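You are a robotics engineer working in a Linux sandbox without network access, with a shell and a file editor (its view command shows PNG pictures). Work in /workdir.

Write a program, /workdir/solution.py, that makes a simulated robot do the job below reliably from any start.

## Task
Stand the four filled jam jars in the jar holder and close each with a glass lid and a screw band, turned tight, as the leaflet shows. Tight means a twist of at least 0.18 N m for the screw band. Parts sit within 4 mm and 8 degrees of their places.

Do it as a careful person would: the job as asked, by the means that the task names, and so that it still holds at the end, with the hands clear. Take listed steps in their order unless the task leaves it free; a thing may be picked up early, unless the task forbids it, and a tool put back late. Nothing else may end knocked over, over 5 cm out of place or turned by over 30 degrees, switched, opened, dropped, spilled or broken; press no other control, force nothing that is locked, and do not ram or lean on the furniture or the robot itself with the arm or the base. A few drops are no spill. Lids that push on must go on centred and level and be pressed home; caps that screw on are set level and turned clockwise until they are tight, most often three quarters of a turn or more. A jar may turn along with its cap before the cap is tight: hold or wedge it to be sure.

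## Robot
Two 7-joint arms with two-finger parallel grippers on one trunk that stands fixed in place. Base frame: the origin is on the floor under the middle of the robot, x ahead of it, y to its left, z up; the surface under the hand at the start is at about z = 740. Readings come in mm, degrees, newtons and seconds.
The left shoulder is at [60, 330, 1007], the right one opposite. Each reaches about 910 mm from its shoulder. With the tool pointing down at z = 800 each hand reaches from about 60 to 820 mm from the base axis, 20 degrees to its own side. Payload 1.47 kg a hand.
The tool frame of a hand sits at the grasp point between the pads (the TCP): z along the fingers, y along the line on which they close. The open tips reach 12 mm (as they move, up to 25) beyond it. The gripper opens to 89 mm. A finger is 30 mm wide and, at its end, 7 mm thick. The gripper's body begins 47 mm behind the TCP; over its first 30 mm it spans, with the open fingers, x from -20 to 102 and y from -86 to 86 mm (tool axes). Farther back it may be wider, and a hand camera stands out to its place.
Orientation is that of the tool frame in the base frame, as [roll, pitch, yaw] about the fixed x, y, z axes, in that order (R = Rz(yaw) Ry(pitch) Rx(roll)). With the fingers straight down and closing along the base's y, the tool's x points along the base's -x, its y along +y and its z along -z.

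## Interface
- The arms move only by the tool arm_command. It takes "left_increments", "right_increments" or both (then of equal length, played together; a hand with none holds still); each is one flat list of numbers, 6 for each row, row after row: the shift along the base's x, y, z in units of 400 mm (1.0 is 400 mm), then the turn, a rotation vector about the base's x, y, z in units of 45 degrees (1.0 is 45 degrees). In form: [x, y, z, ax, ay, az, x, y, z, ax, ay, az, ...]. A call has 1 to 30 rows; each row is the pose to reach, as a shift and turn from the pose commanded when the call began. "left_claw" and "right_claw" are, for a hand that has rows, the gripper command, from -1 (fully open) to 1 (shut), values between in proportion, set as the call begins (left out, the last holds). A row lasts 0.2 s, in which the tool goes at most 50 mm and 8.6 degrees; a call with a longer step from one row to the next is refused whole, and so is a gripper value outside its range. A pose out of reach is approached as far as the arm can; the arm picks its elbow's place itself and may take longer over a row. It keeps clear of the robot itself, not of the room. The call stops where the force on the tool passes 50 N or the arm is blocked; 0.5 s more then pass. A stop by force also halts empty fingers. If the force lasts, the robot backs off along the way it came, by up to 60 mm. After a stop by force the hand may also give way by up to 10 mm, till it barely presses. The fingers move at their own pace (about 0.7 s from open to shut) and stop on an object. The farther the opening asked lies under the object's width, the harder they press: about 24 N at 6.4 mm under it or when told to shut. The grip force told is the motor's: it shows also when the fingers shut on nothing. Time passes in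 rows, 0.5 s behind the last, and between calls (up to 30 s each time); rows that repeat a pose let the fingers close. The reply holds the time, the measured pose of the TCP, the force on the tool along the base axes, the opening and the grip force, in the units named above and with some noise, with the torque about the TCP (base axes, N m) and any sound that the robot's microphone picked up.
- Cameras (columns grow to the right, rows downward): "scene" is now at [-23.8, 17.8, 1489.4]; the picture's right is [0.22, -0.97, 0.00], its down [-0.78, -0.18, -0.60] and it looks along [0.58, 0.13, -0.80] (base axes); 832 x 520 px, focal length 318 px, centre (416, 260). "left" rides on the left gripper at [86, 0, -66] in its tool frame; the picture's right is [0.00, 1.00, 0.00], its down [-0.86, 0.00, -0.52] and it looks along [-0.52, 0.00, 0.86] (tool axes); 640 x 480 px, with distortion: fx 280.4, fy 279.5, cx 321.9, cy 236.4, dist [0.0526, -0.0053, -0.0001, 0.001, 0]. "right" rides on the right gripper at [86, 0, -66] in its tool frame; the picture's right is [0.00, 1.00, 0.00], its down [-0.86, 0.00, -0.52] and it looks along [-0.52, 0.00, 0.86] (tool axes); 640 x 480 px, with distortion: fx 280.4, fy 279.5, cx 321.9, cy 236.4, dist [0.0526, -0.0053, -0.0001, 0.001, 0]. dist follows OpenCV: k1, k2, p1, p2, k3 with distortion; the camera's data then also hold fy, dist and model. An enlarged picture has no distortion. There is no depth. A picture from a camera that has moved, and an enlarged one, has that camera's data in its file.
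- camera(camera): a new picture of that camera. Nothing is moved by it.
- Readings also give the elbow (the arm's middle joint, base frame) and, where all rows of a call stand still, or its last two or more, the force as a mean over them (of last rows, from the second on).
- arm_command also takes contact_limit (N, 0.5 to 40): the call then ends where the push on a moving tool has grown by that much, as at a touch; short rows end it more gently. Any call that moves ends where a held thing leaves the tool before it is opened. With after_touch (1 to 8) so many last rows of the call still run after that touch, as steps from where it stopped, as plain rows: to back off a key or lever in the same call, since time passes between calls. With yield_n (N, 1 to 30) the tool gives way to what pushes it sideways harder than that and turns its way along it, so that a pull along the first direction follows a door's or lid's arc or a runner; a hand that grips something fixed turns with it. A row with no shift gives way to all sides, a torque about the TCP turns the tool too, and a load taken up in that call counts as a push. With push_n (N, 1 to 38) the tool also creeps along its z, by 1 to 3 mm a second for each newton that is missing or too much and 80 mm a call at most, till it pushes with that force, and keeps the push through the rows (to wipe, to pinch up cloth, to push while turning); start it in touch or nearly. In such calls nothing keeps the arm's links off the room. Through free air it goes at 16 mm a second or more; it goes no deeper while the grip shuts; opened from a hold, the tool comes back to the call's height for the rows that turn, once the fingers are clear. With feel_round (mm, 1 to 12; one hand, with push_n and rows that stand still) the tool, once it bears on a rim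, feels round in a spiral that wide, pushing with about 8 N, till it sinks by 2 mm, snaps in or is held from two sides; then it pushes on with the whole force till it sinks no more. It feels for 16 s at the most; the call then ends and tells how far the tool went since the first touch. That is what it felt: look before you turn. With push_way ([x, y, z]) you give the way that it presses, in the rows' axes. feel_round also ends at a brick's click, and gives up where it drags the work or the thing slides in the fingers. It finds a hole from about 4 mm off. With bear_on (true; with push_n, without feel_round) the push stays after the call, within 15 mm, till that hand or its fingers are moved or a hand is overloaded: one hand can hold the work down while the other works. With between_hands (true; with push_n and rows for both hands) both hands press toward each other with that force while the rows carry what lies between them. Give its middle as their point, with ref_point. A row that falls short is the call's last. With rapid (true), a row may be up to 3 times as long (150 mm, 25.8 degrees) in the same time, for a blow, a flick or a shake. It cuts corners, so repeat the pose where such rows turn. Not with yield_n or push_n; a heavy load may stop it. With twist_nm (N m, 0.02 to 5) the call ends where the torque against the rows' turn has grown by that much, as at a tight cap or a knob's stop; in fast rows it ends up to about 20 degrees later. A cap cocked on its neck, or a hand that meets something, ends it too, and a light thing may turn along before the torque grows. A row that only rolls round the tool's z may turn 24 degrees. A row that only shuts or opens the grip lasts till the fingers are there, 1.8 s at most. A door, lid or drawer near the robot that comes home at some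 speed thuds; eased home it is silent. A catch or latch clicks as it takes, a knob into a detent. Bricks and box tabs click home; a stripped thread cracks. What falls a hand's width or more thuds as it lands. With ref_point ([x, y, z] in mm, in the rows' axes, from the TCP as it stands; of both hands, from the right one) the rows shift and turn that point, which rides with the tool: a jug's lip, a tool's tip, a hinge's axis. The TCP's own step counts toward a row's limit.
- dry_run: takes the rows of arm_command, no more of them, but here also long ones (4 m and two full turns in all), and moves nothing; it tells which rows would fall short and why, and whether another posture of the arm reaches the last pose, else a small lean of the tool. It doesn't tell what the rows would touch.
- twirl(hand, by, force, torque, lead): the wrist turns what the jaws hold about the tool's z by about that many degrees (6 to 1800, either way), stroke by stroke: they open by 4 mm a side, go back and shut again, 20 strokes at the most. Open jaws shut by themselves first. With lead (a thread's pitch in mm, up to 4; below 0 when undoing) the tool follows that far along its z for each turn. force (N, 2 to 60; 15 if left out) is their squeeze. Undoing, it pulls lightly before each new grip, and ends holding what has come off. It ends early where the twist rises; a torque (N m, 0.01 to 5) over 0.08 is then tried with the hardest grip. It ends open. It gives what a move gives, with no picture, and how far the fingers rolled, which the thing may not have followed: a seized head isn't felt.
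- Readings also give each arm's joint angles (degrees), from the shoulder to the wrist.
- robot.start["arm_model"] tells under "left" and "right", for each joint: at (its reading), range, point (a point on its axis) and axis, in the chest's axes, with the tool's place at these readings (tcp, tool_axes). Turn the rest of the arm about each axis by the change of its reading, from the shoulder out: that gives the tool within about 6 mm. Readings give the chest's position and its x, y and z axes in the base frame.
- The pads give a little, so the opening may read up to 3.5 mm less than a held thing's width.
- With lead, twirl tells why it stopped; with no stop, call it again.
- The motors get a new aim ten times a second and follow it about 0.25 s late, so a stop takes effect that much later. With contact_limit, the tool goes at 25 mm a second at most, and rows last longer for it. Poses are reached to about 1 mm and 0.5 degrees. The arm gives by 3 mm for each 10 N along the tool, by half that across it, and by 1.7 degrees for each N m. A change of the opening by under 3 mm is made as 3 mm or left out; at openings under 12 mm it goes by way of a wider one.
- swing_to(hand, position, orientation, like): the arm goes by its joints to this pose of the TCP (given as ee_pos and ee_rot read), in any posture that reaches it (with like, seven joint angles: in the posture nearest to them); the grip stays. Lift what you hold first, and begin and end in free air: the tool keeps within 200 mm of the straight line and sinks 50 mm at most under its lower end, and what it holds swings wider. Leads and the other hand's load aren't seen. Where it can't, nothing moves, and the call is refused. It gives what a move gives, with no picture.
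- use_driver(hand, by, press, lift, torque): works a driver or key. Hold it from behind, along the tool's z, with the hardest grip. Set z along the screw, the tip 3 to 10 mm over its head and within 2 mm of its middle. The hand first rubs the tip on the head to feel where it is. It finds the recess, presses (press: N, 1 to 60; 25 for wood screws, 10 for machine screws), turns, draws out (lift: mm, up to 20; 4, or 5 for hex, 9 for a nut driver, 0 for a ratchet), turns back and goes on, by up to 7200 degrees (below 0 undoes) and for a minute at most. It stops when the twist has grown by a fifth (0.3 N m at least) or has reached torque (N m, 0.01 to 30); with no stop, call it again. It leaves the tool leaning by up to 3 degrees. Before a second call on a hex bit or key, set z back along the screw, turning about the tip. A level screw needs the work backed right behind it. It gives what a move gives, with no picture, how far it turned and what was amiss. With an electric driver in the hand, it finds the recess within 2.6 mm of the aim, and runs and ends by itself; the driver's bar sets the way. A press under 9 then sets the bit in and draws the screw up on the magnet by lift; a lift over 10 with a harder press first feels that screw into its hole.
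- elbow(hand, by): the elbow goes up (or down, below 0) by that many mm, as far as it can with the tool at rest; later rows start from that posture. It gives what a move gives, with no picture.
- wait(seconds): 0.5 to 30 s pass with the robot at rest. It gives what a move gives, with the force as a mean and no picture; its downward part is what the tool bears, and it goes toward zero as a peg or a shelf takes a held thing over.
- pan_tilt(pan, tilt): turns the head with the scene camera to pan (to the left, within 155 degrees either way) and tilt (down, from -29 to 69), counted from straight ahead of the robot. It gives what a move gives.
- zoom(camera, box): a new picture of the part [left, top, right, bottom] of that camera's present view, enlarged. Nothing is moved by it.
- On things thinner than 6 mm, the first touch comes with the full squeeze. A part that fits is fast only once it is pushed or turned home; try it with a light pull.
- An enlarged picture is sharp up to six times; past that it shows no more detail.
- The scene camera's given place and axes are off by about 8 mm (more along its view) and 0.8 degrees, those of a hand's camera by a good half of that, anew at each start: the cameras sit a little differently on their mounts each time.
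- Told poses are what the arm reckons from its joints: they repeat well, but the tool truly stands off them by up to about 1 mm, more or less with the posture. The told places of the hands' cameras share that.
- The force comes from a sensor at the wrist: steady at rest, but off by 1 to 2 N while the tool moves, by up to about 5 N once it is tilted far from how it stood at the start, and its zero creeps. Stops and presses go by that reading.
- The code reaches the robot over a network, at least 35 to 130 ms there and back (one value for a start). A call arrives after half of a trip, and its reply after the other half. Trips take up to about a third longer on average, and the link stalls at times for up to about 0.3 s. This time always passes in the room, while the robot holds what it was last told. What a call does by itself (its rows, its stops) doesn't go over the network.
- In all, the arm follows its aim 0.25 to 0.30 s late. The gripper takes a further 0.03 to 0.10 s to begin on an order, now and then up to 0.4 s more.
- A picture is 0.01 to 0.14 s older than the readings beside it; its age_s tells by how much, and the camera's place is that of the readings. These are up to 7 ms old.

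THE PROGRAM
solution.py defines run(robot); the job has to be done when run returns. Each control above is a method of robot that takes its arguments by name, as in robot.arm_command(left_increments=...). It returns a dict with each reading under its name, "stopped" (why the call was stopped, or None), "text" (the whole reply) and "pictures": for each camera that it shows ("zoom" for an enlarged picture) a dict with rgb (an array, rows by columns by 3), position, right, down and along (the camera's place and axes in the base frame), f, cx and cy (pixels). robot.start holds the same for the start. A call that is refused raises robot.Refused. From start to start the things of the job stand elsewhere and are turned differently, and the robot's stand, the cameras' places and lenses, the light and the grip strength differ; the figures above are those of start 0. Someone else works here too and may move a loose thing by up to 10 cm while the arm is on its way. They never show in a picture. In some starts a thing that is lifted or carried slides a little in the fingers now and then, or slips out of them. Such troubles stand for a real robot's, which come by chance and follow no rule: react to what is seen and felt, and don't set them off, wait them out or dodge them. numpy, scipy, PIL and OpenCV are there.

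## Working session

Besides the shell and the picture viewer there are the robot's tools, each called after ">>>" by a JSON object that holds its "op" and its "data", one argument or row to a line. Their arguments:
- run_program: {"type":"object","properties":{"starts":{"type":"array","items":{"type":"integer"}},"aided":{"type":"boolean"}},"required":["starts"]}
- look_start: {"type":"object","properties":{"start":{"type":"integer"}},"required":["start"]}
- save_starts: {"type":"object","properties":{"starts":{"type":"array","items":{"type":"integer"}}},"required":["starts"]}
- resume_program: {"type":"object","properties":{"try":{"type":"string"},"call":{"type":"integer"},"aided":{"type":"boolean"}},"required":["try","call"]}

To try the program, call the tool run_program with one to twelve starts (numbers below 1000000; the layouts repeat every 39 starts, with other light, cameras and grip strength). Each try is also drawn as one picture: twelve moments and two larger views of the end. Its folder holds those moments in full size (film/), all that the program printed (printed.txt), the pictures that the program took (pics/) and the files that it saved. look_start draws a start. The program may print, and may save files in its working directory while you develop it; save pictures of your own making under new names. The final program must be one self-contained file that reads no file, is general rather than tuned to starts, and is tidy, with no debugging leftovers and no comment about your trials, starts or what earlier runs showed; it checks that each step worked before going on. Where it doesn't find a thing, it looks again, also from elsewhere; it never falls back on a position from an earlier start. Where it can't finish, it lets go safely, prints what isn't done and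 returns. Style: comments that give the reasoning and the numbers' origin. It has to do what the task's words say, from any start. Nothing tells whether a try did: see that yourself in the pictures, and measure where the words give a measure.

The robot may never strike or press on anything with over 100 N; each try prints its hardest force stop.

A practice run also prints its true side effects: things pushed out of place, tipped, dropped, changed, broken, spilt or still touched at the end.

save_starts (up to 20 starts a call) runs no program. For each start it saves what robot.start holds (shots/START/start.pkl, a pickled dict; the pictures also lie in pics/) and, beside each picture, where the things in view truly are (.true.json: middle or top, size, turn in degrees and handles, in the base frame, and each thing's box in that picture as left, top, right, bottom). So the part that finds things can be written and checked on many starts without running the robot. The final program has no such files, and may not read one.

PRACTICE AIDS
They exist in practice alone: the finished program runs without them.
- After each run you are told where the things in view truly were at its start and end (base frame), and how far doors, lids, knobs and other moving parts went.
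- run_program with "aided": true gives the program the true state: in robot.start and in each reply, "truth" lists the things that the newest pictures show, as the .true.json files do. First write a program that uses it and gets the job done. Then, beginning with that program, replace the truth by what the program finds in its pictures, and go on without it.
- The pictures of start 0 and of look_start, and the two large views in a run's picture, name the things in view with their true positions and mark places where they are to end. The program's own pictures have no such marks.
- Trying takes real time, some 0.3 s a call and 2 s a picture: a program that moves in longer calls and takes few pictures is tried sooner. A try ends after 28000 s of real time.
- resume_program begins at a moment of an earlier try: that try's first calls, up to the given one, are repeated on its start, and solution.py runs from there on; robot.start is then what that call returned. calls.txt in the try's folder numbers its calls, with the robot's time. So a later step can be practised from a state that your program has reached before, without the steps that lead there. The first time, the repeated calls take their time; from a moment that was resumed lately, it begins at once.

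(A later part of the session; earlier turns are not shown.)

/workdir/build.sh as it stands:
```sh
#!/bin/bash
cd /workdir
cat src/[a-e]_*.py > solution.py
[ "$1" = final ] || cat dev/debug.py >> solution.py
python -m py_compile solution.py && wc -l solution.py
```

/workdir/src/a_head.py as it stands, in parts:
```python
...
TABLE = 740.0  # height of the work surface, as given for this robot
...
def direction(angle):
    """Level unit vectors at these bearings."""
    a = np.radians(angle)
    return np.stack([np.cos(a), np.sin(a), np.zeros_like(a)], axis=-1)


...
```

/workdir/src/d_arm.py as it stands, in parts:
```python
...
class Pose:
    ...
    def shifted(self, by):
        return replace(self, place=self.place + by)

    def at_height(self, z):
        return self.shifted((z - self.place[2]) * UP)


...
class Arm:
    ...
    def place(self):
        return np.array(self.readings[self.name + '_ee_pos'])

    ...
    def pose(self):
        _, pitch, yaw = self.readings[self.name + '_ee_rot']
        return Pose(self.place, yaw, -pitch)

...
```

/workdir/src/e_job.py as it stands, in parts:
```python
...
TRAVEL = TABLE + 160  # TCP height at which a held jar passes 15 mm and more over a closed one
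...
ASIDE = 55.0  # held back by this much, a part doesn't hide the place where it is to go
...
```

```bash
cd /workdir && cat src/e_job.py; cat dev/debug.py; cat dev/sum.sh dev/lg.sh
```

```text
# ---------------------------------------------------------------------------------------------
# The job
# ---------------------------------------------------------------------------------------------

TRAVEL = TABLE + 160  # TCP height at which a held jar passes 15 mm and more over a closed one
SLACK = 12.0  # the fingers open this much wider than a part
ASIDE = 55.0  # held back by this much, a part doesn't hide the place where it is to go
TILTS = (0, 15, 30, 40, 50, 58)  # leaning the fingers outward adds up to 150 mm of reach
MEETING = np.array([400.0, 0.0, 1170.0])  # one hand reaches this from above, the other from below, clear of the jars
TWIST = 0.3  # N m; well over the 0.18 asked for


class Job:
    def __init__(self, robot):
        self.robot = robot
        self.arms = (Arm(robot, 'left', 1), Arm(robot, 'right', -1))
        self.head = Camera(robot, 'scene')
        self.table = None
        self.tight = []

    # --- Moving about ---

    def other(self, arm):
        return self.arms[arm is self.arms[0]]

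    def lift(self, arm):
        if arm.place[2] < TRAVEL - 5:
            arm.move(arm.pose.at_height(TRAVEL), step=25)

    def stow(self, arm):
        self.lift(arm)
        if arm.place[2] < TRAVEL + 120 and arm.pose.tilt > 5:  # stretched out low: draw in before the joints swing
            arm.move(Pose(arm.shoulder + 450 * direction(arm.heading(arm.place)), arm.heading(arm.place)))
        arm.park()

    def travel(self, arm, goal):
        """Up, across and down, with the other arm out of the way; a small correction goes straight."""
        self.stow(self.other(arm))
        if apart(arm.place, goal.place) > 15 or abs(wrap(arm.pose.yaw - goal.yaw)) > 15:
            for z in (TRAVEL, TRAVEL + 50, TRAVEL + 100):
                start, end = (pose.at_height(max(z, pose.place[2])) for pose in (arm.pose, goal))
                if all(self.table.off_fixtures(pose.hand(89)).min() > 10 for pose in arm.line(start, end, 20)):
                    break
            for pose in (start, end):
                if np.linalg.norm(pose.place - arm.place) > 5 or abs(wrap(arm.pose.yaw - pose.yaw)) > 5:
                    arm.move(pose)
            if end.place[2] - goal.place[2] < 1:
                return
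        arm.move(goal)

    def ways_round(self, load, part):
        return [load.pose_over(part.place, part.yaw + angle) for angle in range(0, 360, 360 // (load.kind.facets or 24))]

    def best_pose(self, arm, load, part, spared, most_roll=150):
        """The cost and the pose of the best way to hold a part that stands as `part` does."""
        best = (math.inf, None)
        for pose in self.ways_round(load, part):
            high = pose.at_height(TRAVEL)
            poses = [pose, high] + [high.shifted(-ASIDE * direction(pose.yaw))] * (part.place[2] > TABLE + 5)
            if all(map(arm.reaches, poses)) and abs(arm.roll(pose)) < (most_roll if abs(load.tilt) < 20 else 65):
                room = min(self.table.clearance(pose.hand(load.kind.width + SLACK), spared),
                           self.table.clearance(arm.wrist(pose)) - 60, arm.wrist(pose)[2] - TABLE - 60)
                # Room counts most; then a wrist that needn't lean, turn far or be stretched to the end.
                cost = (300 / np.clip(room, 0.1, 25) + abs(load.tilt) + abs(arm.roll(pose) - arm.roll(arm.pose)) / 50
                        + max(max(map(arm.stretch, poses)) - 632, 0)
                        + 40 * sum(abs(wrap(pose.yaw - yaw, 180)) < 35 for yaw in part.failed))
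                if room > 2 and cost < best[0]:
                    best = (cost, pose)
        return best

    # --- Looking ---

    def overview(self, pan=0):
        """Four enlarged head pictures that cover all the table within reach."""
        for arm in self.arms:
            self.stow(arm)
        self.robot.pan_tilt(pan=pan, tilt=52)
        wide = self.head.view()
        return [self.head.close_up(wide, np.array([x, y, TABLE]), 212) for x in (430, 760) for y in (-260, 290)]

    def prepare(self):
        """Finds the holder, calibrates the three cameras on it and maps the table."""
        for pan in (0, 25, -25):
            views = self.overview(pan)
            seen = spot_holder(views, WORKSPACE)
            close = seen and self.head.close_up(self.head.view(), seen[0], 120)
            sighting = seen and sight_holder(close, *seen)
            if sighting is not None:
                break
        else:
            raise Trouble('the jar holder is not to be seen')
        self.table = Table(views, *seen)
        centre, yaw = seen
        for arm in reversed(self.arms):
            centre, yaw = self.calibrate(arm, centre)
        # The holder is known by now; the head camera is off by about 8 mm, more along its view, and 0.8 degrees.
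        self.head.mount = fit_mount([close], [sighting], centre, yaw, (0.1, 0.1, 0.1, 8, 8, 14, 0.8, 0.8, 0.8))[2]
        views = [View(view.picture, self.head.mount) for view in views]
        self.table = Table(views, centre, yaw)
        for kind in reversed(KINDS):
            self.collect(kind, views, WORKSPACE)

    def calibrate(self, arm, centre):
        """Finds the hand camera's mount and the holder's pose from three views, with the wrist rolled between them."""
        heading = arm.heading(centre)
        station = centre - max(apart(centre, arm.shoulder) - 630, 0) * direction(heading)
        spread = (20, 20, 5, 5, 5, 7, 0.5, 0.5, 0.5)  # the mount is off by about 5 mm and 0.5 degrees
        looks = []
        for roll, sideways in ((-100, 50), (0, -50), (100, 50), (50, 0), (-50, 0), (-100, -50)):
            bearing = heading + roll * arm.side
            self.travel(arm, Pose(station + sideways * direction(bearing + 90), bearing).at_height(TRAVEL))
            wide = arm.camera.view()
            seen = spot_holder([wide], Grid(centre - 180, centre + 180, 2.5))
            close = seen and arm.camera.close_up(wide, seen[0] + BOARD_TOP * UP, 105)
            sighting = seen and sight_holder(close, *seen)
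            if sighting is None:
                continue
            for earlier in itertools.combinations(looks, 2):
                *pose, mount, miss = fit_mount(*zip(*earlier, (close, sighting)), *seen, spread)
                if miss < 0.3:  # three true sightings agree to about 0.1 mm
                    arm.camera.mount = mount
                    return pose
            looks.append((close, sighting))
        raise Trouble(f'the {arm.name} hand camera does not show the jar holder')

    def collect(self, kind, views, grid):
        """Puts on the map what the views show of this kind, up to the number still missing."""
        table = self.table
        needed = sum(len(stack) <= 1 + KINDS.index(kind) for stack in table.stacks)
        for place in spot(kind, views, grid):
            if len(table.lying(kind)) < needed and table.off_fixtures(place) > 0 and table.off_board(place) > 0:
                view = min(views, key=lambda view: np.abs(view.project(place) / [view.width, view.height] - 0.5).max())
                # A jar's red patch stretches along the line of sight, so it may stand well off its middle.
                guise, place, yaw, score = recognise(view, kind, place, 32 if kind is JAR else 6)
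                if score > FOUND and table.has_room_for(place) and not table.hides(place + guise.hold * UP, view):
                    table.loose.append(Part(guise, place, yaw))

    def scan(self, arm, kind, place):
        """Looks for parts with a hand camera, from high above this place or as near to it as the arm gets."""
        heading = arm.heading(place)
        station = arm.shoulder + np.clip(apart(place, arm.shoulder), 300, 620) * direction(heading)
        self.travel(arm, Pose(station, heading).at_height(TRAVEL + 70))
        self.collect(kind, [arm.camera.view()], Grid(place - 200, place + 200, 2.5))

    def find(self, kind):
        """Makes sure of a loose part of this kind on the map, looking from more and more places."""
        looks = [lambda: self.collect(kind, self.overview(), WORKSPACE)]
        for arm in self.arms:  # the filled holder hides some of the table from the head
            for x, y in ((700, 100), (700, 350), (400, 350), (400, 100)):
                looks.append(functools.partial(self.scan, arm, kind, np.array([x, y * arm.side, TABLE])))
        for look in looks:
            if not self.table.lying(kind):
                look()
        return bool(self.table.lying(kind))

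    def measure_load(self, arm):
        """Sees how the part sits in the hand. It can slide along the pads and swivel between them."""
        kind, part = arm.load.kind, arm.carried(arm.load)
        if not arm.holds(kind):
            raise Trouble(f'the {kind.name} is no longer held')
        view = arm.camera.look_at(part)
        # Clutter behind the part can mimic a small swivel, so one is looked for only if no slide explains the picture.
        for search, swivel in (((4, 0, 8, 0, 0, 0), 0), ((12, 0, 16, 0, 24, 0), 4)):
            place, axes, score = locate(view, kind, part.place, arm.axes @ arm.load.axes, search, (4, 1, 4, 0, swivel, 0))
            if score > FOUND:
                arm.load = Load(kind, arm.axes.T @ (place - arm.place), arm.axes.T @ axes)
                return
        raise Trouble(f'the {kind.name} is not seen in the hand')

    # --- Handling ---

    def hover(self, arm, part, load, pose):
        """Brings the open fingers over a part. Returns the pose that holds it, or None if the map was wrong.

        Someone may move a part while the arm is on its way, so the last look is from just above it.
        """
        kind, before, loose = part.kind, replace(part), part in self.table.loose
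        arm.grip(kind.width + SLACK)
        self.travel(arm, pose.shifted((kind.height - kind.tips + 10) * UP))
        view = arm.camera.look_at(part)
        if loose and not kind.facets:  # from close by it is plain which way up it lies
            part.kind = recognise(view, kind.proper, part.place, 7)[0]
        if part.measure(view, 7) is None:
            if loose:
                self.table.loose.remove(part)
                self.scan(arm, kind.proper, part.place)
            return None
        turned = wrap(part.yaw - before.yaw)
        if part.kind is not kind or apart(before.place, part.place) > 6 or abs(turned) > 8:
            return None
        return load.pose_over(part.place, pose.yaw + turned)

    def reach_round(self, arm, part, pose):
        """Lowers the open fingers round a part, ready to stop at a touch."""
        above = pose.shifted((part.kind.height - part.kind.tips + 5) * UP)
        arm.move(above)
        if arm.feel(pose, 4, step=4):
            part.failed += (pose.yaw,)
            arm.move(above)
            raise Trouble(f'the fingers met something beside a {part.kind.name}')

    def take(self, arm, part, load, pose):
        """Grips the part under the open fingers."""
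        self.reach_round(arm, part, pose)
        arm.grip(0)
        if not arm.holds(part.kind):
            part.failed += (pose.yaw,)
            arm.grip(part.kind.width + SLACK)
            raise Trouble(f'the fingers did not close on the {part.kind.name}')
        if part in self.table.loose:
            self.table.loose.remove(part)
        offset = arm.axes.T @ (part.place - arm.place) * [1, 0, 1]  # closing centres it between the pads
        end_for_end = turn('z', 180 * round((part.yaw - pose.yaw) / 180))  # which matters for a lying jar
        arm.load = Load(part.kind, offset, load.axes @ end_for_end)

    def stand_up(self, giver):
        """Turns the fallen part in this hand upright in mid-air, where the other hand takes it from above."""
        taker, held = self.other(giver), giver.load
        kind, foot, axes = held.kind.fallen
        upright = Load(kind, held.offset + held.axes @ foot, held.axes @ axes)
        # The giver's fingers point toward the taker's side or upward.
        offer = upright.pose_over(MEETING - kind.hold * UP, -math.copysign(90, upright.tilt) * giver.side)
        # On a jar the taker's tips stay 4 mm above the giver's pads; on a flat part they go between them.
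        load = ideal_load(replace(kind, tips=36.0) if kind is JAR else kind, 0)
        self.stow(giver)
        giver.swing(offer, (15, 30, 0, 120, 120, 110, 0))  # the forearm rolled, so that the wrist bends sideways
        part = giver.carried(upright)
        givers_hand = KDTree(offer.hand(held.kind.width + SLACK))
        pose = max((pose for pose in self.ways_round(load, part) if abs(taker.roll(pose)) < 130),
                   key=lambda pose: givers_hand.query(pose.hand(kind.width + SLACK))[0].min())
        above = pose.shifted(45 * UP)
        away = taker.rest.at_height(above.place[2])
        taker.grip(kind.width + SLACK)
        try:
            taker.move(away)
            taker.move(above)
            if part.measure(taker.camera.look_at(part), 7, level=False) is None:
                raise Trouble(f'the {kind.name} is not seen in the other hand')
            self.take(taker, part, load, load.pose_over(part.place, pose.yaw))
            giver.grip(held.kind.width + SLACK)
            giver.load = None
        finally:
            taker.move(taker.pose.at_height(above.place[2]), step=10)
            taker.move(away)
            giver.park()
        self.measure_load(taker)

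    def set_down(self, arm, goal, yaw, depth, leeway):
        """Lowers the held part onto `goal`, whose last `depth` mm are a close fit.

        Lets go if it comes to bear within `leeway` of the right height, and tells whether it did.
        """
        kind, seated = arm.load.kind, arm.load.pose_over(goal, yaw)
        arm.move(seated.shifted((depth + leeway + 2) * UP), step=10)
        for force in (5, 10, 15):  # sliding down a chamfer takes a few newtons
            arm.feel(seated.shifted(-8 * UP), force)  # deep enough that the arm's give can't swallow the touch
            short = arm.place[2] - seated.place[2]
            if not 2.5 < short < depth - 1:  # home, or flat on the rim, where force is no help
                break
        if not arm.holds(kind):
            raise Trouble(f'the {kind.name} is no longer held')
        if abs(short) > leeway:
            return False
        arm.grip(kind.width + SLACK)
        arm.load = None
        arm.move(arm.pose.shifted((kind.height - kind.tips + 15) * UP), step=15)
        return True

    def set_aside(self, arm, takers):
        """Puts the held part on a free spot of the table that these arms reach with upright fingers."""
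        load, table = arm.load, self.table
        spots = [place for x in range(340, 700, 30) for y in range(-300, 301, 30) for place in [np.array([x, y, TABLE])]
                 if all(taker.stretch(Pose(place, 0).at_height(TRAVEL)) < 620 for taker in takers)
                 and table.clearance(place) > load.kind.radius + 10]
        for place in sorted(spots, key=lambda place: apart(place, arm.place) / 20 - min(table.clearance(place), 90)):
            _, pose = self.best_pose(arm, load, Part(load.kind, place, arm.heading(place)), ())
            if pose:
                self.travel(arm, pose.shifted(30 * UP))
                if self.set_down(arm, place, pose.yaw, 0, 15):  # it may have slid down in the fingers
                    table.loose.append(replace(arm.carried(load), place=place))
                    return
        raise Trouble(f'there is no free spot for the {load.kind.name}')

    def goal_on(self, stack, kind):
        return Part(kind, stack[-1].place + kind.seat * UP, stack[-1].yaw)

    def put_on(self, arm, stack, yaw):
        """Sets the held part on a stack, and looks whether it sits there. If it sits askew, it is lifted off again."""
        kind, under = arm.load.kind, stack[-1]
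        depth = under.kind.height - kind.seat
        for _ in range(4):
            pose, before = arm.load.pose_over(under.place, yaw), replace(under)
            self.travel(arm, pose.at_height(TRAVEL).shifted(-ASIDE * direction(yaw)))
            if under.measure(arm.camera.look_at(under), 4) is None:
                raise Trouble(f'the {under.kind.name} is not seen in its place')
            if kind.facets:
                yaw += wrap(under.yaw - before.yaw)
            goal = self.goal_on(stack, kind)
            self.travel(arm, arm.load.pose_over(goal.place + (depth + 15) * UP, yaw))
            self.measure_load(arm)
            load = ideal_load(kind, arm.load.tilt)
            # A fingertip may meet the jar's rim 3 mm before the lid does, but the lid's plug is guided by then.
            if self.set_down(arm, goal.place, yaw, depth, 4.5):
                part = replace(goal)
                lean = part.measure(arm.camera.look_at(part), 6, level=False)
                if lean is None:
                    raise Trouble(f'the {kind.name} is not seen on its {under.kind.name}')
                if lean < 5 and np.linalg.norm(part.place - goal.place) < 4:
                    part.place[2] = goal.place[2]
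                    stack.append(part)
                    return
                self.take(arm, part, load, load.pose_over(part.place, yaw))
        raise Trouble(f'the {kind.name} does not go home')

    def advance(self, kind):
        """Brings one part onto a stack, or at least to where an arm that reaches the stack can take it."""
        def placing(arm, load, stack):
            return self.best_pose(arm, load, self.goal_on(stack, kind), stack)

        def takers(stack):
            return [arm for arm in self.arms if placing(arm, ideal_load(kind, 0), stack)[1]]

        # The stacks that only one arm reaches come first, while there is still a choice of parts.
        stack = min(self.table.waiting_for(kind), key=lambda stack: (len(takers(stack)), -stack[0].place[0]))
        ways = []
        for arm, tilt in itertools.product(self.arms, TILTS):
            onward = min(placing(arm, ideal_load(kind, tilt), stack)[0], 100)
            for part in self.table.lying(kind):
                load = ideal_load(part.kind, tilt)
                cost, pose = self.best_pose(arm, load, part, [part])
                ways.append((cost + 8 * arm.parked + (100 if part.kind.fallen else onward), arm, part, load, pose))
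        _, arm, part, load, pose = min(ways, key=lambda way: way[0])
        if pose is None:  # they may have been misjudged from afar, so they are to be looked for anew
            self.table.loose = [part for part in self.table.loose if part.kind.proper is not kind]
            raise Trouble(f'no hand gets at the remaining {kind.name}s')
        pose = self.hover(arm, part, load, pose)
        if pose is None:
            return
        self.take(arm, part, load, pose)
        self.lift(arm)
        self.measure_load(arm)
        if part.kind.fallen:
            self.stand_up(arm)
            arm = self.other(arm)
        cost, pose = placing(arm, arm.load, stack)
        if cost < 120:
            self.put_on(arm, stack, pose.yaw)
        else:
            self.set_aside(arm, takers(stack))

    def tighten(self, stack):
        """Turns a band down. The socket's flats keep the jar from turning along."""
        band, load = stack[-1], ideal_load(BAND, 0)
        # The strokes go about 90 degrees either way, so the wrist begins near the middle of its range.
        _, pose, arm = min(((cost + 10 * arm.parked, pose, arm) for arm in self.arms
                            for cost, pose in [self.best_pose(arm, load, band, stack, 50)]), key=lambda way: way[0])
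        pose = pose and self.hover(arm, band, load, pose)
        if pose is None:
            raise Trouble('a band cannot be taken hold of to turn it')
        self.reach_round(arm, band, pose)
        for _ in range(3):
            stopped = arm.call('twirl', hand=arm.name, by=720, force=15, torque=TWIST, lead=3.5)
            if stopped:
                break
        arm.move(arm.pose.shifted(32 * UP), step=15)
        # A turn and a quarter draws it down by 4.5. One that jams askew resists too, but stays up.
        untouched = self.goal_on(stack[:-1], BAND).place[2]
        band.place[2] = untouched - 4.5
        seen = band.measure(arm.camera.look_at(band), 4, level=False) is not None
        if not seen or band.place[2] > untouched - 1.2 or 'torque asked' not in str(stopped):
            raise Trouble('a band did not turn down tight')
        self.tight.append(stack)

    def tighten_next(self):
        """The band that was tried goes to the back, so that a stubborn one doesn't hold up the others."""
        stack = self.slack()[0]
        self.table.stacks.remove(stack)
        self.table.stacks.append(stack)
        self.tighten(stack)

    def slack(self):
        return [stack for stack in self.table.stacks if stack[-1].kind is BAND and stack not in self.tight]

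    # --- Seeing it through ---

    def recover(self):
        """After a trouble: nothing in the hands, the hands above everything, and what has fallen on the map."""
        for arm in self.arms:
            if arm.load and arm.holds(arm.load.kind):
                self.set_aside(arm, [arm])
            self.lift(arm)
            if arm.load:
                lost, arm.load = arm.load.kind.proper, None
                self.collect(lost, self.overview(), WORKSPACE)

    def repeat(self, step, pending):
        """Does a step until nothing is pending, getting over the odd trouble."""
        troubles, troubled = 0, False
        for _ in range(40):
            try:
                if troubled:
                    self.recover()
                troubled = False
                if troubles > 6 or not pending():
                    return
                step()
            except (Trouble, self.robot.Refused) as trouble:
                print(f'Trouble: {trouble}.')
                troubles, troubled = troubles + 1, True

    def work(self):
        def ready():
            return self.head.mount.any()

        self.repeat(self.prepare, lambda: not ready())
        if ready():
            for kind in KINDS:  # the leaflet's order
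                self.repeat(lambda: self.advance(kind), lambda: self.table.waiting_for(kind) and self.find(kind))
            self.repeat(self.tighten_next, self.slack)
        for arm in self.arms:
            self.repeat(lambda: self.stow(arm), lambda: not arm.parked)

    def report(self):
        stacks = self.table.stacks if self.table else []
        done = {f'{kind.name}s in place': sum(len(stack) > 1 + step for stack in stacks)
                for step, kind in enumerate(KINDS)} | {'bands tight': len(self.tight)}
        undone = [f'{count} of 4 {what}' for what, count in done.items() if count < 4]
        print(f'Not done: only {", ".join(undone)}.' if undone else 'All four jars are closed tight.')


def run(robot):
    job = Job(robot)
    job.work()
    job.report()


# ===== development wrapper (not part of the final program) =====
import pickle as _pk, time as _tm, traceback as _tb, sys as _sys
np.set_printoptions(precision=1, suppress=True, linewidth=220)
_LOG = open('log.txt', 'w'); _FITS = []; _ST = {'truth': None, 'calls': 0, 'last': {}}
def _log(*a): print('[%d]' % _ST['calls'], *a, file=_LOG, flush=True)
class _Robot:
    def __init__(s, r): s.r = r; s.start = r.start; s.Refused = r.Refused
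    def __getattr__(s, name):
        def f(**kw):
            r = getattr(s.r, name)(**kw); _ST['calls'] += 1
            if 'truth' in r: _ST['truth'] = r['truth']
            extra = {k: v for k, v in r.items() if not k.startswith(('left_', 'right_', 'chest', 'head', 'text', 'truth', 'pictures', 'stopped', 'taken')) and k != 't' and 'times;' not in k and 'joints allow' not in k}
            if name in ('arm_command', 'twirl', 'swing_to'):
                h = kw.get('hand') or ('left' if 'left_increments' in kw else 'right')
                _ST['last'] = r
                _log('   ', name[:5], h[0], np.array(r[h + '_ee_pos']), np.array(r[h + '_ee_rot']), 'F', r[h + '_ft_force'], 'gap', r[h + '_finger_gap'], 'q', np.array(r[h + '_joint angles']).astype(int), 'el', np.array(r[h + '_elbow']).astype(int), 't', r['t'],
                     ('lim %s' % kw['contact_limit']) if 'contact_limit' in kw else '', (r['stopped'] or '')[:110], extra or '')
            elif extra: _log('   ', name, extra)
            return r
        return f
_locate = locate
_NAMES = {'filled jam jar': 'jar', 'glass jar lid': 'lid', 'screw band': 'band'}
def locate(view, K, origin, axes, search, spread):
    t = _tm.process_time()
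    p, A, sh = _locate(view, K, origin, axes, search, spread)
    fr = _sys._getframe(1); edges = K.edges; kind = K.name; who = fr.f_code.co_name + '<' + fr.f_back.f_code.co_name
    tr = [x for x in (_ST['truth'] or []) if _NAMES.get(x['name']) == kind]
    tr = min(tr, key=lambda x: apart(x['centre'], p)) if tr else None
    mid = p + A[:, 2] * K.height / 2
    if K.fallen: mid = p + A @ (K.fallen[1] + K.fallen[2][:, 2] * K.fallen[0].height / 2)
    _log('FIT#%d' % len(_FITS), who, kind + '*' * bool(K.fallen), 'share %.2f' % sh, 'at', p, 'moved', axes.T @ (p - origin), Rotation.from_matrix(axes.T @ A).as_euler('xyz', degrees=True), '%.1fs' % (_tm.process_time() - t),
         ('err', np.round(mid - tr['centre'], 1).tolist(), 'tilt', tr['tilt']) if tr else '')
    pic = dict(view.picture); pic['rgb'] = cv2.imencode('.png', pic['rgb'])[1]
    _FITS.append(dict(who=who, kind=kind, pic=pic, mount=view.mount, origin=origin.copy(), axes=axes, search=search, spread=spread, p=p.copy(), A=A, share=sh, truth=tr, fallen=bool(K.fallen), zmin=edges.points[:, 2].min()))
    return p, A, sh
_fit = fit_mount
def fit_mount(views, sightings, centre, yaw, spread):
    c, y, m, miss = _fit(views, sightings, centre, yaw, spread)
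    P = HOLDER.edges.points[::2 * RUN] @ turn('z', y).T + c
    _log('CAL', np.round(c, 2).tolist(), round(y, 2), np.round(m, 2).tolist(), 'rms', [round(float(np.sqrt((((View(v.picture, m).project(P) - s) / v.scale(P)[:, None]) ** 2).mean())), 2) for v, s in zip(views, sightings)])
    return c, y, m, miss
def _wrap(name):
    f = getattr(Job, name)
    def g(self, *a, **k):
        _log(name.upper(), *[(x.name if isinstance(x, (Arm, Kind)) else (x.kind.name, np.round(x.place).tolist(), round(x.yaw)) if isinstance(x, Part) else ('pose', round(x.yaw), round(x.tilt, 1)) if isinstance(x, Pose) else np.round(x[0].place).tolist() if isinstance(x, list) and x and isinstance(x[0], Part) else np.round(x, 1).tolist() if isinstance(x, np.ndarray) else '') for x in a])
        try: return f(self, *a, **k)
        except Trouble as e: _log('TROUBLE in', name, e); raise
    setattr(Job, name, g)
for _n in ('hover', 'take', 'put_on', 'set_aside', 'set_down', 'tighten', 'scan', 'overview', 'recover', 'stand_up'): _wrap(_n)
_run = run
def run(robot):
    try: _run(_Robot(robot))
    except BaseException: _log(_tb.format_exc()); raise
    finally: _pk.dump(_FITS, open('fits.pkl', 'wb'))
#!/bin/bash
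# summary of runs
for r in "$@"; do echo "== $r"; cat $r/printed.txt | cut -c1-200; grep -E 'TROUBLE|Error|SCAN|OVERVIEW|SET_ASIDE|RECOVER' $r/log.txt | tr '\n' ';' | cut -c1-900; echo; done
#!/bin/bash
# lg.sh run from to
awk -v a=$2 -v b=$3 '{n=substr($1,2)+0; if ($1 ~ /^\[/ && n>=a && n<=b || $1 !~ /^\[/) print}' $1/log.txt | sed -e 's/ el \[[^]]*\]//' -e 's/ q \[[^]]*\]//' -e 's/  */ /g' -e 's/measure_load/mload/' | cut -c1-230
```

```bash
cd /workdir && ./build.sh
```

```text
1258 solution.py
```

>>> {"op": "run_program", "data": {
  "starts": [47,9],
  "aided": true
}}

```text
start 47: the program crashed; ended at 39 s after 29 calls; force stops 0; side effects: none; picture: runs/024_start47/film.png
truly, at the start (base frame, mm): filled jam jar middle [616.0, 230.0, 777.0], turned -78.0 degrees; glass jar lid middle [912.0, -244.0, 748.0], turned -115.0 degrees; filled jam jar middle [457.0, 141.0, 777.0], turned -81.0 degrees; glass jar lid middle [608.0, -197.0, 748.0], turned -147.0 degrees; filled jam jar middle [708.0, 176.0, 777.0], turned -98.0 degrees; glass jar lid middle [473.0, -124.0, 748.0], turned -13.0 degrees; filled jam jar middle [749.0, 333.0, 777.0], turned 22.0 degrees; glass jar lid middle [785.0, 5.0, 748.0], turned 151.0 degrees; screw band middle [436.0, -39.0, 750.0], turned -133.0 degrees; screw band middle [598.0, -278.0, 750.0], turned 62.0 degrees; screw band middle [487.0, -290.0, 750.0], turned 108.0 degrees; screw band middle [769.0, -176.0, 750.0], turned -70.0 degrees; sound rhubarb stick middle [587.0, -392.0, 757.0], turned 3.0 degrees
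truly, at the end (base frame, mm): filled jam jar middle [616.0, 230.0, 777.0], turned -78.0 degrees; glass jar lid middle [912.0, -244.0, 748.0], turned -115.0 degrees; filled jam jar middle [457.0, 141.0, 777.0], turned -81.0 degrees; glass jar lid middle [608.0, -197.0, 748.0], turned -147.0 degrees; filled jam jar middle [708.0, 176.0, 777.0], turned -98.0 degrees; glass jar lid middle [473.0, -124.0, 748.0], turned -13.0 degrees; filled jam jar middle [749.0, 333.0, 777.0], turned 22.0 degrees; glass jar lid middle [785.0, 5.0, 748.0], turned 151.0 degrees; screw band middle [436.0, -39.0, 750.0], turned -133.0 degrees; screw band middle [598.0, -278.0, 750.0], turned 62.0 degrees; screw band middle [487.0, -290.0, 750.0], turned 108.0 degrees; screw band middle [769.0, -176.0, 750.0], turned -70.0 degrees; sound rhubarb stick middle [587.0, -392.0, 757.0], turned 3.0 degrees; blemished rhubarb stick middle [587.0, -446.0, 757.0], turned -2.0 degrees; jar closing leaflet middle [934.0, 19.0, 873.0], turned -90.0 degrees; sound rhubarb stick middle [587.0, -500.0, 757.0], turned 4.0 degrees
Traceback (most recent call last):
  File "solution.py", line 1256, in run
    try: _run(_Robot(robot))
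         ~~~~^^^^^^^^^^^^^^^
  File "solution.py", line 1201, in run
    job.work()
    ~~~~~~~~^^
  File "solution.py", line 1186, in work
    self.repeat(lambda: self.advance(kind), lambda: self.table.waiting_for(kind) and self.find(kind))
    ~~~~~~~~~~~^^^^^^^^^^^^^^^^^^^^^^^^^^^^^^^^^^^^^^^^^^^^^^^^^^^^^^^^^^^^^^^^^^^^^^^^^^^^^^^^^^^^^^
  File "solution.py", line 1174, in repeat
    step()
    ~~~~^^
  File "solution.py", line 1186, in <lambda>
    self.repeat(lambda: self.advance(kind), lambda: self.table.waiting_for(kind) and self.find(kind))
                        ~~~~~~~~~~~~^^^^^^
  File "solution.py", line 1092, in advance
    stack = min(self.table.waiting_for(kind), key=lambda stack: (len(takers(stack)), -stack[0].place[0]))
  File "solution.py", line 1092, in <lambda>
    stack = min(self.table.waiting_for(kind), key=lambda stack: (len(takers(stack)), -stack[0].place[0]))
                                                                     ~~~~~~^^^^^^^
  File "solution.py", line 1089, in takers
    return [arm for arm in self.arms if placing(arm, ideal_load(kind, 0), stack)[1]]
                                        ~~~~~~~^^^^^^^^^^^^^^^^^^^^^^^^^^^^^^^^^
  File "solution.py", line 1086, in placing
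    return self.best_pose(arm, load, self.goal_on(stack, kind), stack)
           ~~~~~~~~~~~~~~^^^^^^^^^^^^^^^^^^^^^^^^^^^^^^^^^^^^^^^^^^^^^
  File "solution.py", line 827, in best_pose
    poses = [pose, high] + [high.shifted(-ASIDE * direction(pose.yaw))] * (part.place[2] > TABLE + 5)
                           ~~~~~~~~~~~~~~~~~~~~~~~~~~~~~~~~~~~~~~~~~~~~~^~~~~~~~~~~~~~~~~~~~~~~~~~~~~
TypeError: can't multiply sequence by non-int of type 'numpy.bool'

start 9: the program crashed; ended at 42 s after 29 calls; force stops 0; side effects: none; picture: runs/024_start9/film.png
truly, at the start (base frame, mm): filled jam jar middle [654.0, 246.0, 777.0], turned 104.0 degrees; glass jar lid middle [724.0, 8.0, 748.0], turned -66.0 degrees; filled jam jar middle [347.0, 331.0, 777.0], turned 72.0 degrees; glass jar lid middle [413.0, -231.0, 748.0], turned -114.0 degrees; filled jam jar middle [578.0, 374.0, 777.0], turned 47.0 degrees; glass jar lid middle [686.0, -112.0, 748.0], turned 39.0 degrees; filled jam jar middle [414.0, 28.0, 777.0], turned -124.0 degrees; glass jar lid middle [718.0, 136.0, 748.0], turned 38.0 degrees; screw band middle [545.0, -220.0, 750.0], turned 42.0 degrees; screw band middle [322.0, 25.0, 750.0], turned -10.0 degrees; screw band middle [698.0, -245.0, 750.0], turned -16.0 degrees; screw band middle [789.0, -228.0, 750.0], turned 142.0 degrees; sound rhubarb stick middle [537.0, -342.0, 757.0], turned 3.0 degrees; blemished rhubarb stick middle [537.0, -396.0, 757.0], turned -2.0 degrees; sound rhubarb stick middle [663.0, -342.0, 757.0], turned 0.0 degrees; sound rhubarb stick middle [537.0, -450.0, 757.0], turned 4.0 degrees
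truly, at the end (base frame, mm): filled jam jar middle [654.0, 246.0, 777.0], turned 104.0 degrees; glass jar lid middle [724.0, 8.0, 748.0], turned -66.0 degrees; filled jam jar middle [347.0, 331.0, 777.0], turned 72.0 degrees; glass jar lid middle [413.0, -231.0, 748.0], turned -114.0 degrees; filled jam jar middle [578.0, 374.0, 777.0], turned 47.0 degrees; glass jar lid middle [686.0, -112.0, 748.0], turned 39.0 degrees; filled jam jar middle [414.0, 28.0, 777.0], turned -124.0 degrees; glass jar lid middle [718.0, 136.0, 748.0], turned 38.0 degrees; screw band middle [545.0, -220.0, 750.0], turned 42.0 degrees; screw band middle [322.0, 25.0, 750.0], turned -10.0 degrees; screw band middle [698.0, -245.0, 750.0], turned -16.0 degrees; screw band middle [789.0, -228.0, 750.0], turned 142.0 degrees; sound rhubarb stick middle [537.0, -342.0, 757.0], turned 3.0 degrees; jar closing leaflet middle [869.0, 106.0, 873.0], turned -91.0 degrees; blemished rhubarb stick middle [537.0, -396.0, 757.0], turned -2.0 degrees; sound rhubarb stick middle [537.0, -450.0, 757.0], turned 4.0 degrees
Traceback (most recent call last):
  File "solution.py", line 1256, in run
    try: _run(_Robot(robot))
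         ~~~~^^^^^^^^^^^^^^^
  File "solution.py", line 1201, in run
    job.work()
    ~~~~~~~~^^
  File "solution.py", line 1186, in work
    self.repeat(lambda: self.advance(kind), lambda: self.table.waiting_for(kind) and self.find(kind))
    ~~~~~~~~~~~^^^^^^^^^^^^^^^^^^^^^^^^^^^^^^^^^^^^^^^^^^^^^^^^^^^^^^^^^^^^^^^^^^^^^^^^^^^^^^^^^^^^^^
  File "solution.py", line 1174, in repeat
    step()
    ~~~~^^
  File "solution.py", line 1186, in <lambda>
    self.repeat(lambda: self.advance(kind), lambda: self.table.waiting_for(kind) and self.find(kind))
                        ~~~~~~~~~~~~^^^^^^
  File "solution.py", line 1092, in advance
    stack = min(self.table.waiting_for(kind), key=lambda stack: (len(takers(stack)), -stack[0].place[0]))
  File "solution.py", line 1092, in <lambda>
    stack = min(self.table.waiting_for(kind), key=lambda stack: (len(takers(stack)), -stack[0].place[0]))
                                                                     ~~~~~~^^^^^^^
  File "solution.py", line 1089, in takers
    return [arm for arm in self.arms if placing(arm, ideal_load(kind, 0), stack)[1]]
                                        ~~~~~~~^^^^^^^^^^^^^^^^^^^^^^^^^^^^^^^^^
  File "solution.py", line 1086, in placing
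    return self.best_pose(arm, load, self.goal_on(stack, kind), stack)
           ~~~~~~~~~~~~~~^^^^^^^^^^^^^^^^^^^^^^^^^^^^^^^^^^^^^^^^^^^^^
  File "solution.py", line 827, in best_pose
    poses = [pose, high] + [high.shifted(-ASIDE * direction(pose.yaw))] * (part.place[2] > TABLE + 5)
                           ~~~~~~~~~~~~~~~~~~~~~~~~~~~~~~~~~~~~~~~~~~~~~^~~~~~~~~~~~~~~~~~~~~~~~~~~~~
TypeError: can't multiply sequence by non-int of type 'numpy.bool'
```

```bash
cd /workdir && python - <<'E'
import re
p='src/e_job.py'; s=open(p).read()
s=s.replace("""            high = pose.at_height(TRAVEL)
            poses = [pose, high] + [high.shifted(-ASIDE * direction(pose.yaw))] * (part.place[2] > TABLE + 5)
""","""            poses = [pose, pose.at_height(TRAVEL)]
            if part.place[2] > TABLE + 5:  # a stack is first looked at from beside it
                poses.append(poses[1].shifted(-ASIDE * direction(pose.yaw)))
""")
open(p,'w').write(s)
E
./build.sh
```

```text
1259 solution.py
```

>>> {"op": "run_program", "data": {
  "starts": [47],
  "aided": true
}}

```text
start 47: the program ran to its end; ended at 580 s after 373 calls; force stops 0; side effects: none; picture: runs/025_start47/film.png
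truly, at the start (base frame, mm): filled jam jar middle [616.0, 230.0, 777.0], turned -78.0 degrees; glass jar lid middle [912.0, -244.0, 748.0], turned -115.0 degrees; filled jam jar middle [457.0, 141.0, 777.0], turned -81.0 degrees; glass jar lid middle [608.0, -197.0, 748.0], turned -147.0 degrees; filled jam jar middle [708.0, 176.0, 777.0], turned -98.0 degrees; glass jar lid middle [473.0, -124.0, 748.0], turned -13.0 degrees; filled jam jar middle [749.0, 333.0, 777.0], turned 22.0 degrees; glass jar lid middle [785.0, 5.0, 748.0], turned 151.0 degrees; screw band middle [436.0, -39.0, 750.0], turned -133.0 degrees; screw band middle [598.0, -278.0, 750.0], turned 62.0 degrees; screw band middle [487.0, -290.0, 750.0], turned 108.0 degrees; screw band middle [769.0, -176.0, 750.0], turned -70.0 degrees; sound rhubarb stick middle [587.0, -392.0, 757.0], turned 3.0 degrees
truly, at the end (base frame, mm): filled jam jar middle [666.0, 30.0, 791.0], turned -150.0 degrees; glass jar lid middle [574.0, -61.0, 830.0], turned -97.0 degrees; filled jam jar middle [667.0, -61.0, 791.0], turned -31.0 degrees; glass jar lid middle [666.0, 31.0, 830.0], turned -133.0 degrees; filled jam jar middle [574.0, 31.0, 791.0], turned -89.0 degrees; glass jar lid middle [667.0, -60.0, 830.0], turned -45.0 degrees; filled jam jar middle [574.0, -61.0, 791.0], turned -88.0 degrees; glass jar lid middle [574.0, 31.0, 830.0], turned 136.0 degrees; screw band middle [667.0, -61.0, 827.0], turned 111.0 degrees; screw band middle [574.0, 31.0, 827.0], turned 20.0 degrees; screw band middle [666.0, 30.0, 827.0], turned 81.0 degrees; screw band middle [574.0, -61.0, 827.0], turned 177.0 degrees; sound rhubarb stick middle [587.0, -392.0, 757.0], turned 3.0 degrees; blemished rhubarb stick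 middle [587.0, -446.0, 757.0], turned -2.0 degrees; sound rhubarb stick middle [587.0, -500.0, 757.0], turned 4.0 degrees; sound rhubarb stick middle [587.0, -554.0, 757.0], turned -3.0 degrees
All four jars are closed tight.
```

```bash
cd /workdir && sed -n 34,46p runs/020_start47/calls.txt | cut -c1-200; dev/sum.sh runs/025_start47
```

```text
34 64.7 s camera
35 64.8 s zoom
36 65.8 s arm_command
37 69.2 s arm_command
38 71.0 s arm_command
39 72.8 s arm_command
40 74.3 s arm_command
41 76.0 s swing_to
42 78.2 s arm_command
43 79.2 s arm_command
44 79.3 s camera
45 79.3 s zoom
46 80.4 s arm_command
== runs/025_start47
All four jars are closed tight.
[0] OVERVIEW ;
```

>>> {"op": "resume_program", "data": {
  "try": "runs/020_start47",
  "call": 40,
  "aided": true
}}

```text
start 47: the program ran to its end; ended at 612 s after 378 calls; force stops 0; side effects: none; picture: runs/026_start47/film.png
truly, at the start (base frame, mm): filled jam jar middle [616.0, 230.0, 777.0], turned -78.0 degrees; glass jar lid middle [912.0, -244.0, 748.0], turned -115.0 degrees; filled jam jar middle [457.0, 141.0, 777.0], turned -81.0 degrees; glass jar lid middle [608.0, -197.0, 748.0], turned -147.0 degrees; filled jam jar middle [708.0, 176.0, 777.0], turned -98.0 degrees; glass jar lid middle [473.0, -124.0, 748.0], turned -13.0 degrees; filled jam jar middle [749.0, 333.0, 777.0], turned 22.0 degrees; glass jar lid middle [785.0, 5.0, 748.0], turned 151.0 degrees; screw band middle [436.0, -39.0, 750.0], turned -133.0 degrees; screw band middle [598.0, -278.0, 750.0], turned 62.0 degrees; screw band middle [487.0, -290.0, 750.0], turned 108.0 degrees; screw band middle [769.0, -176.0, 750.0], turned -70.0 degrees; sound rhubarb stick middle [587.0, -392.0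, 757.0], turned 3.0 degrees
truly, at the end (base frame, mm): filled jam jar middle [666.0, 31.0, 791.0], turned 150.0 degrees; glass jar lid middle [574.0, 31.0, 830.0], turned -86.0 degrees; filled jam jar middle [574.0, 31.0, 791.0], turned 150.0 degrees; glass jar lid middle [666.0, -60.0, 830.0], turned -131.0 degrees; filled jam jar middle [666.0, -61.0, 791.0], turned -151.0 degrees; glass jar lid middle [665.0, 30.0, 830.0], turned 47.0 degrees; filled jam jar middle [574.0, -61.0, 791.0], turned -90.0 degrees; glass jar lid middle [751.0, -1.0, 748.0], turned 145.0 degrees; screw band middle [666.0, 31.0, 827.0], turned 130.0 degrees; screw band middle [574.0, 31.0, 827.0], turned -31.0 degrees; screw band middle [666.0, -61.0, 827.0], turned 50.0 degrees; screw band middle [769.0, -176.0, 750.0], turned -70.0 degrees; sound rhubarb stick middle [587.0, -392.0, 757.0], turned 3.0 degrees; blemished rhubarb stick middle [587.0, -446.0, 757.0], turned -2.0 degrees; sound rhubarb stick middle [587.0, -500.0, 757.0], turned 4.0 degrees; sound rhubarb stick middle [587.0, -554.0, 757.0], turned -3.0 degrees
Trouble: the left arm was stopped in row 6 (left hand): the held thing left the tool; the commanded pose is now the measured one.
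Trouble: no hand gets at the remaining lids.
Trouble: no hand gets at the remaining lids.
Trouble: no hand gets at the remaining lids.
Trouble: no hand gets at the remaining lids.
Trouble: no hand gets at the remaining lids.
Trouble: no hand gets at the remaining lids.
Not done: only 3 of 4 lids in place, 3 of 4 bands in place, 3 of 4 bands tight.
```

```bash
cd /workdir && dev/sum.sh runs/026_start47; sed -n 30,44p runs/020_start47/log.txt | cut -c1-200 | head -0; grep -n "left the tool" runs/020_start47/log.txt runs/026_start47/log.txt | cut -c1-260; cat runs/020_start47/printed.txt
```

```text
== runs/026_start47
Trouble: the left arm was stopped in row 6 (left hand): the held thing left the tool; the commanded pose is now the measured one.
Trouble: no hand gets at the remaining lids.
Trouble: no hand gets at the remaining lids.
Trouble: no hand gets at the remaining lids.
Trouble: no hand gets at the remaining lids.
Trouble: no hand gets at the remaining lids.
Trouble: no hand gets at the remaining lids.
Not done: only 3 of 4 lids in place, 3 of 4 bands in place, 3 of 4 bands tight.
[0] OVERVIEW ;[204] RECOVER;[204] OVERVIEW;[237] RECOVER;[238] OVERVIEW;[246] RECOVER;[246] OVERVIEW;[252] RECOVER;[252] OVERVIEW;[258] RECOVER;[258] OVERVIEW;[264] RECOVER;[264] OVERVIEW;[270] RECOVER;

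runs/020_start47/log.txt:43:[39]     arm_c r [455.7 141.6 899.9] [-179.7    0.    39.1] F [-1.1, 0.1, 0.4] gap 0.0 q [ 33  33  21  84 -12  64  18] el [ 216 -202 1225] t 72.8  stopped in row 5 (right hand): the held thing left the tool; the commanded pose is no
runs/020_start47/log.txt:44:[39] TROUBLE in take the right arm was stopped in row 5 (right hand): the held thing left the tool; the commanded pose is now the measured one
runs/026_start47/log.txt:220:[204]     arm_c l [782.6   5.6 899.1] [-180.   -30.2  -59.9] F [-0.7, 1.6, -1.3] gap 0.0 q [ 11  58  16  50   7  49 -45] el [ 327  258 1118] t 343.7  stopped in row 6 (left hand): the held thing left the tool; the commanded pose is
Trying again: the right arm was stopped in row 5 (right hand): the held thing left the tool; the commanded pose is now the measured one.
3 of 4 jars are closed tight.
```

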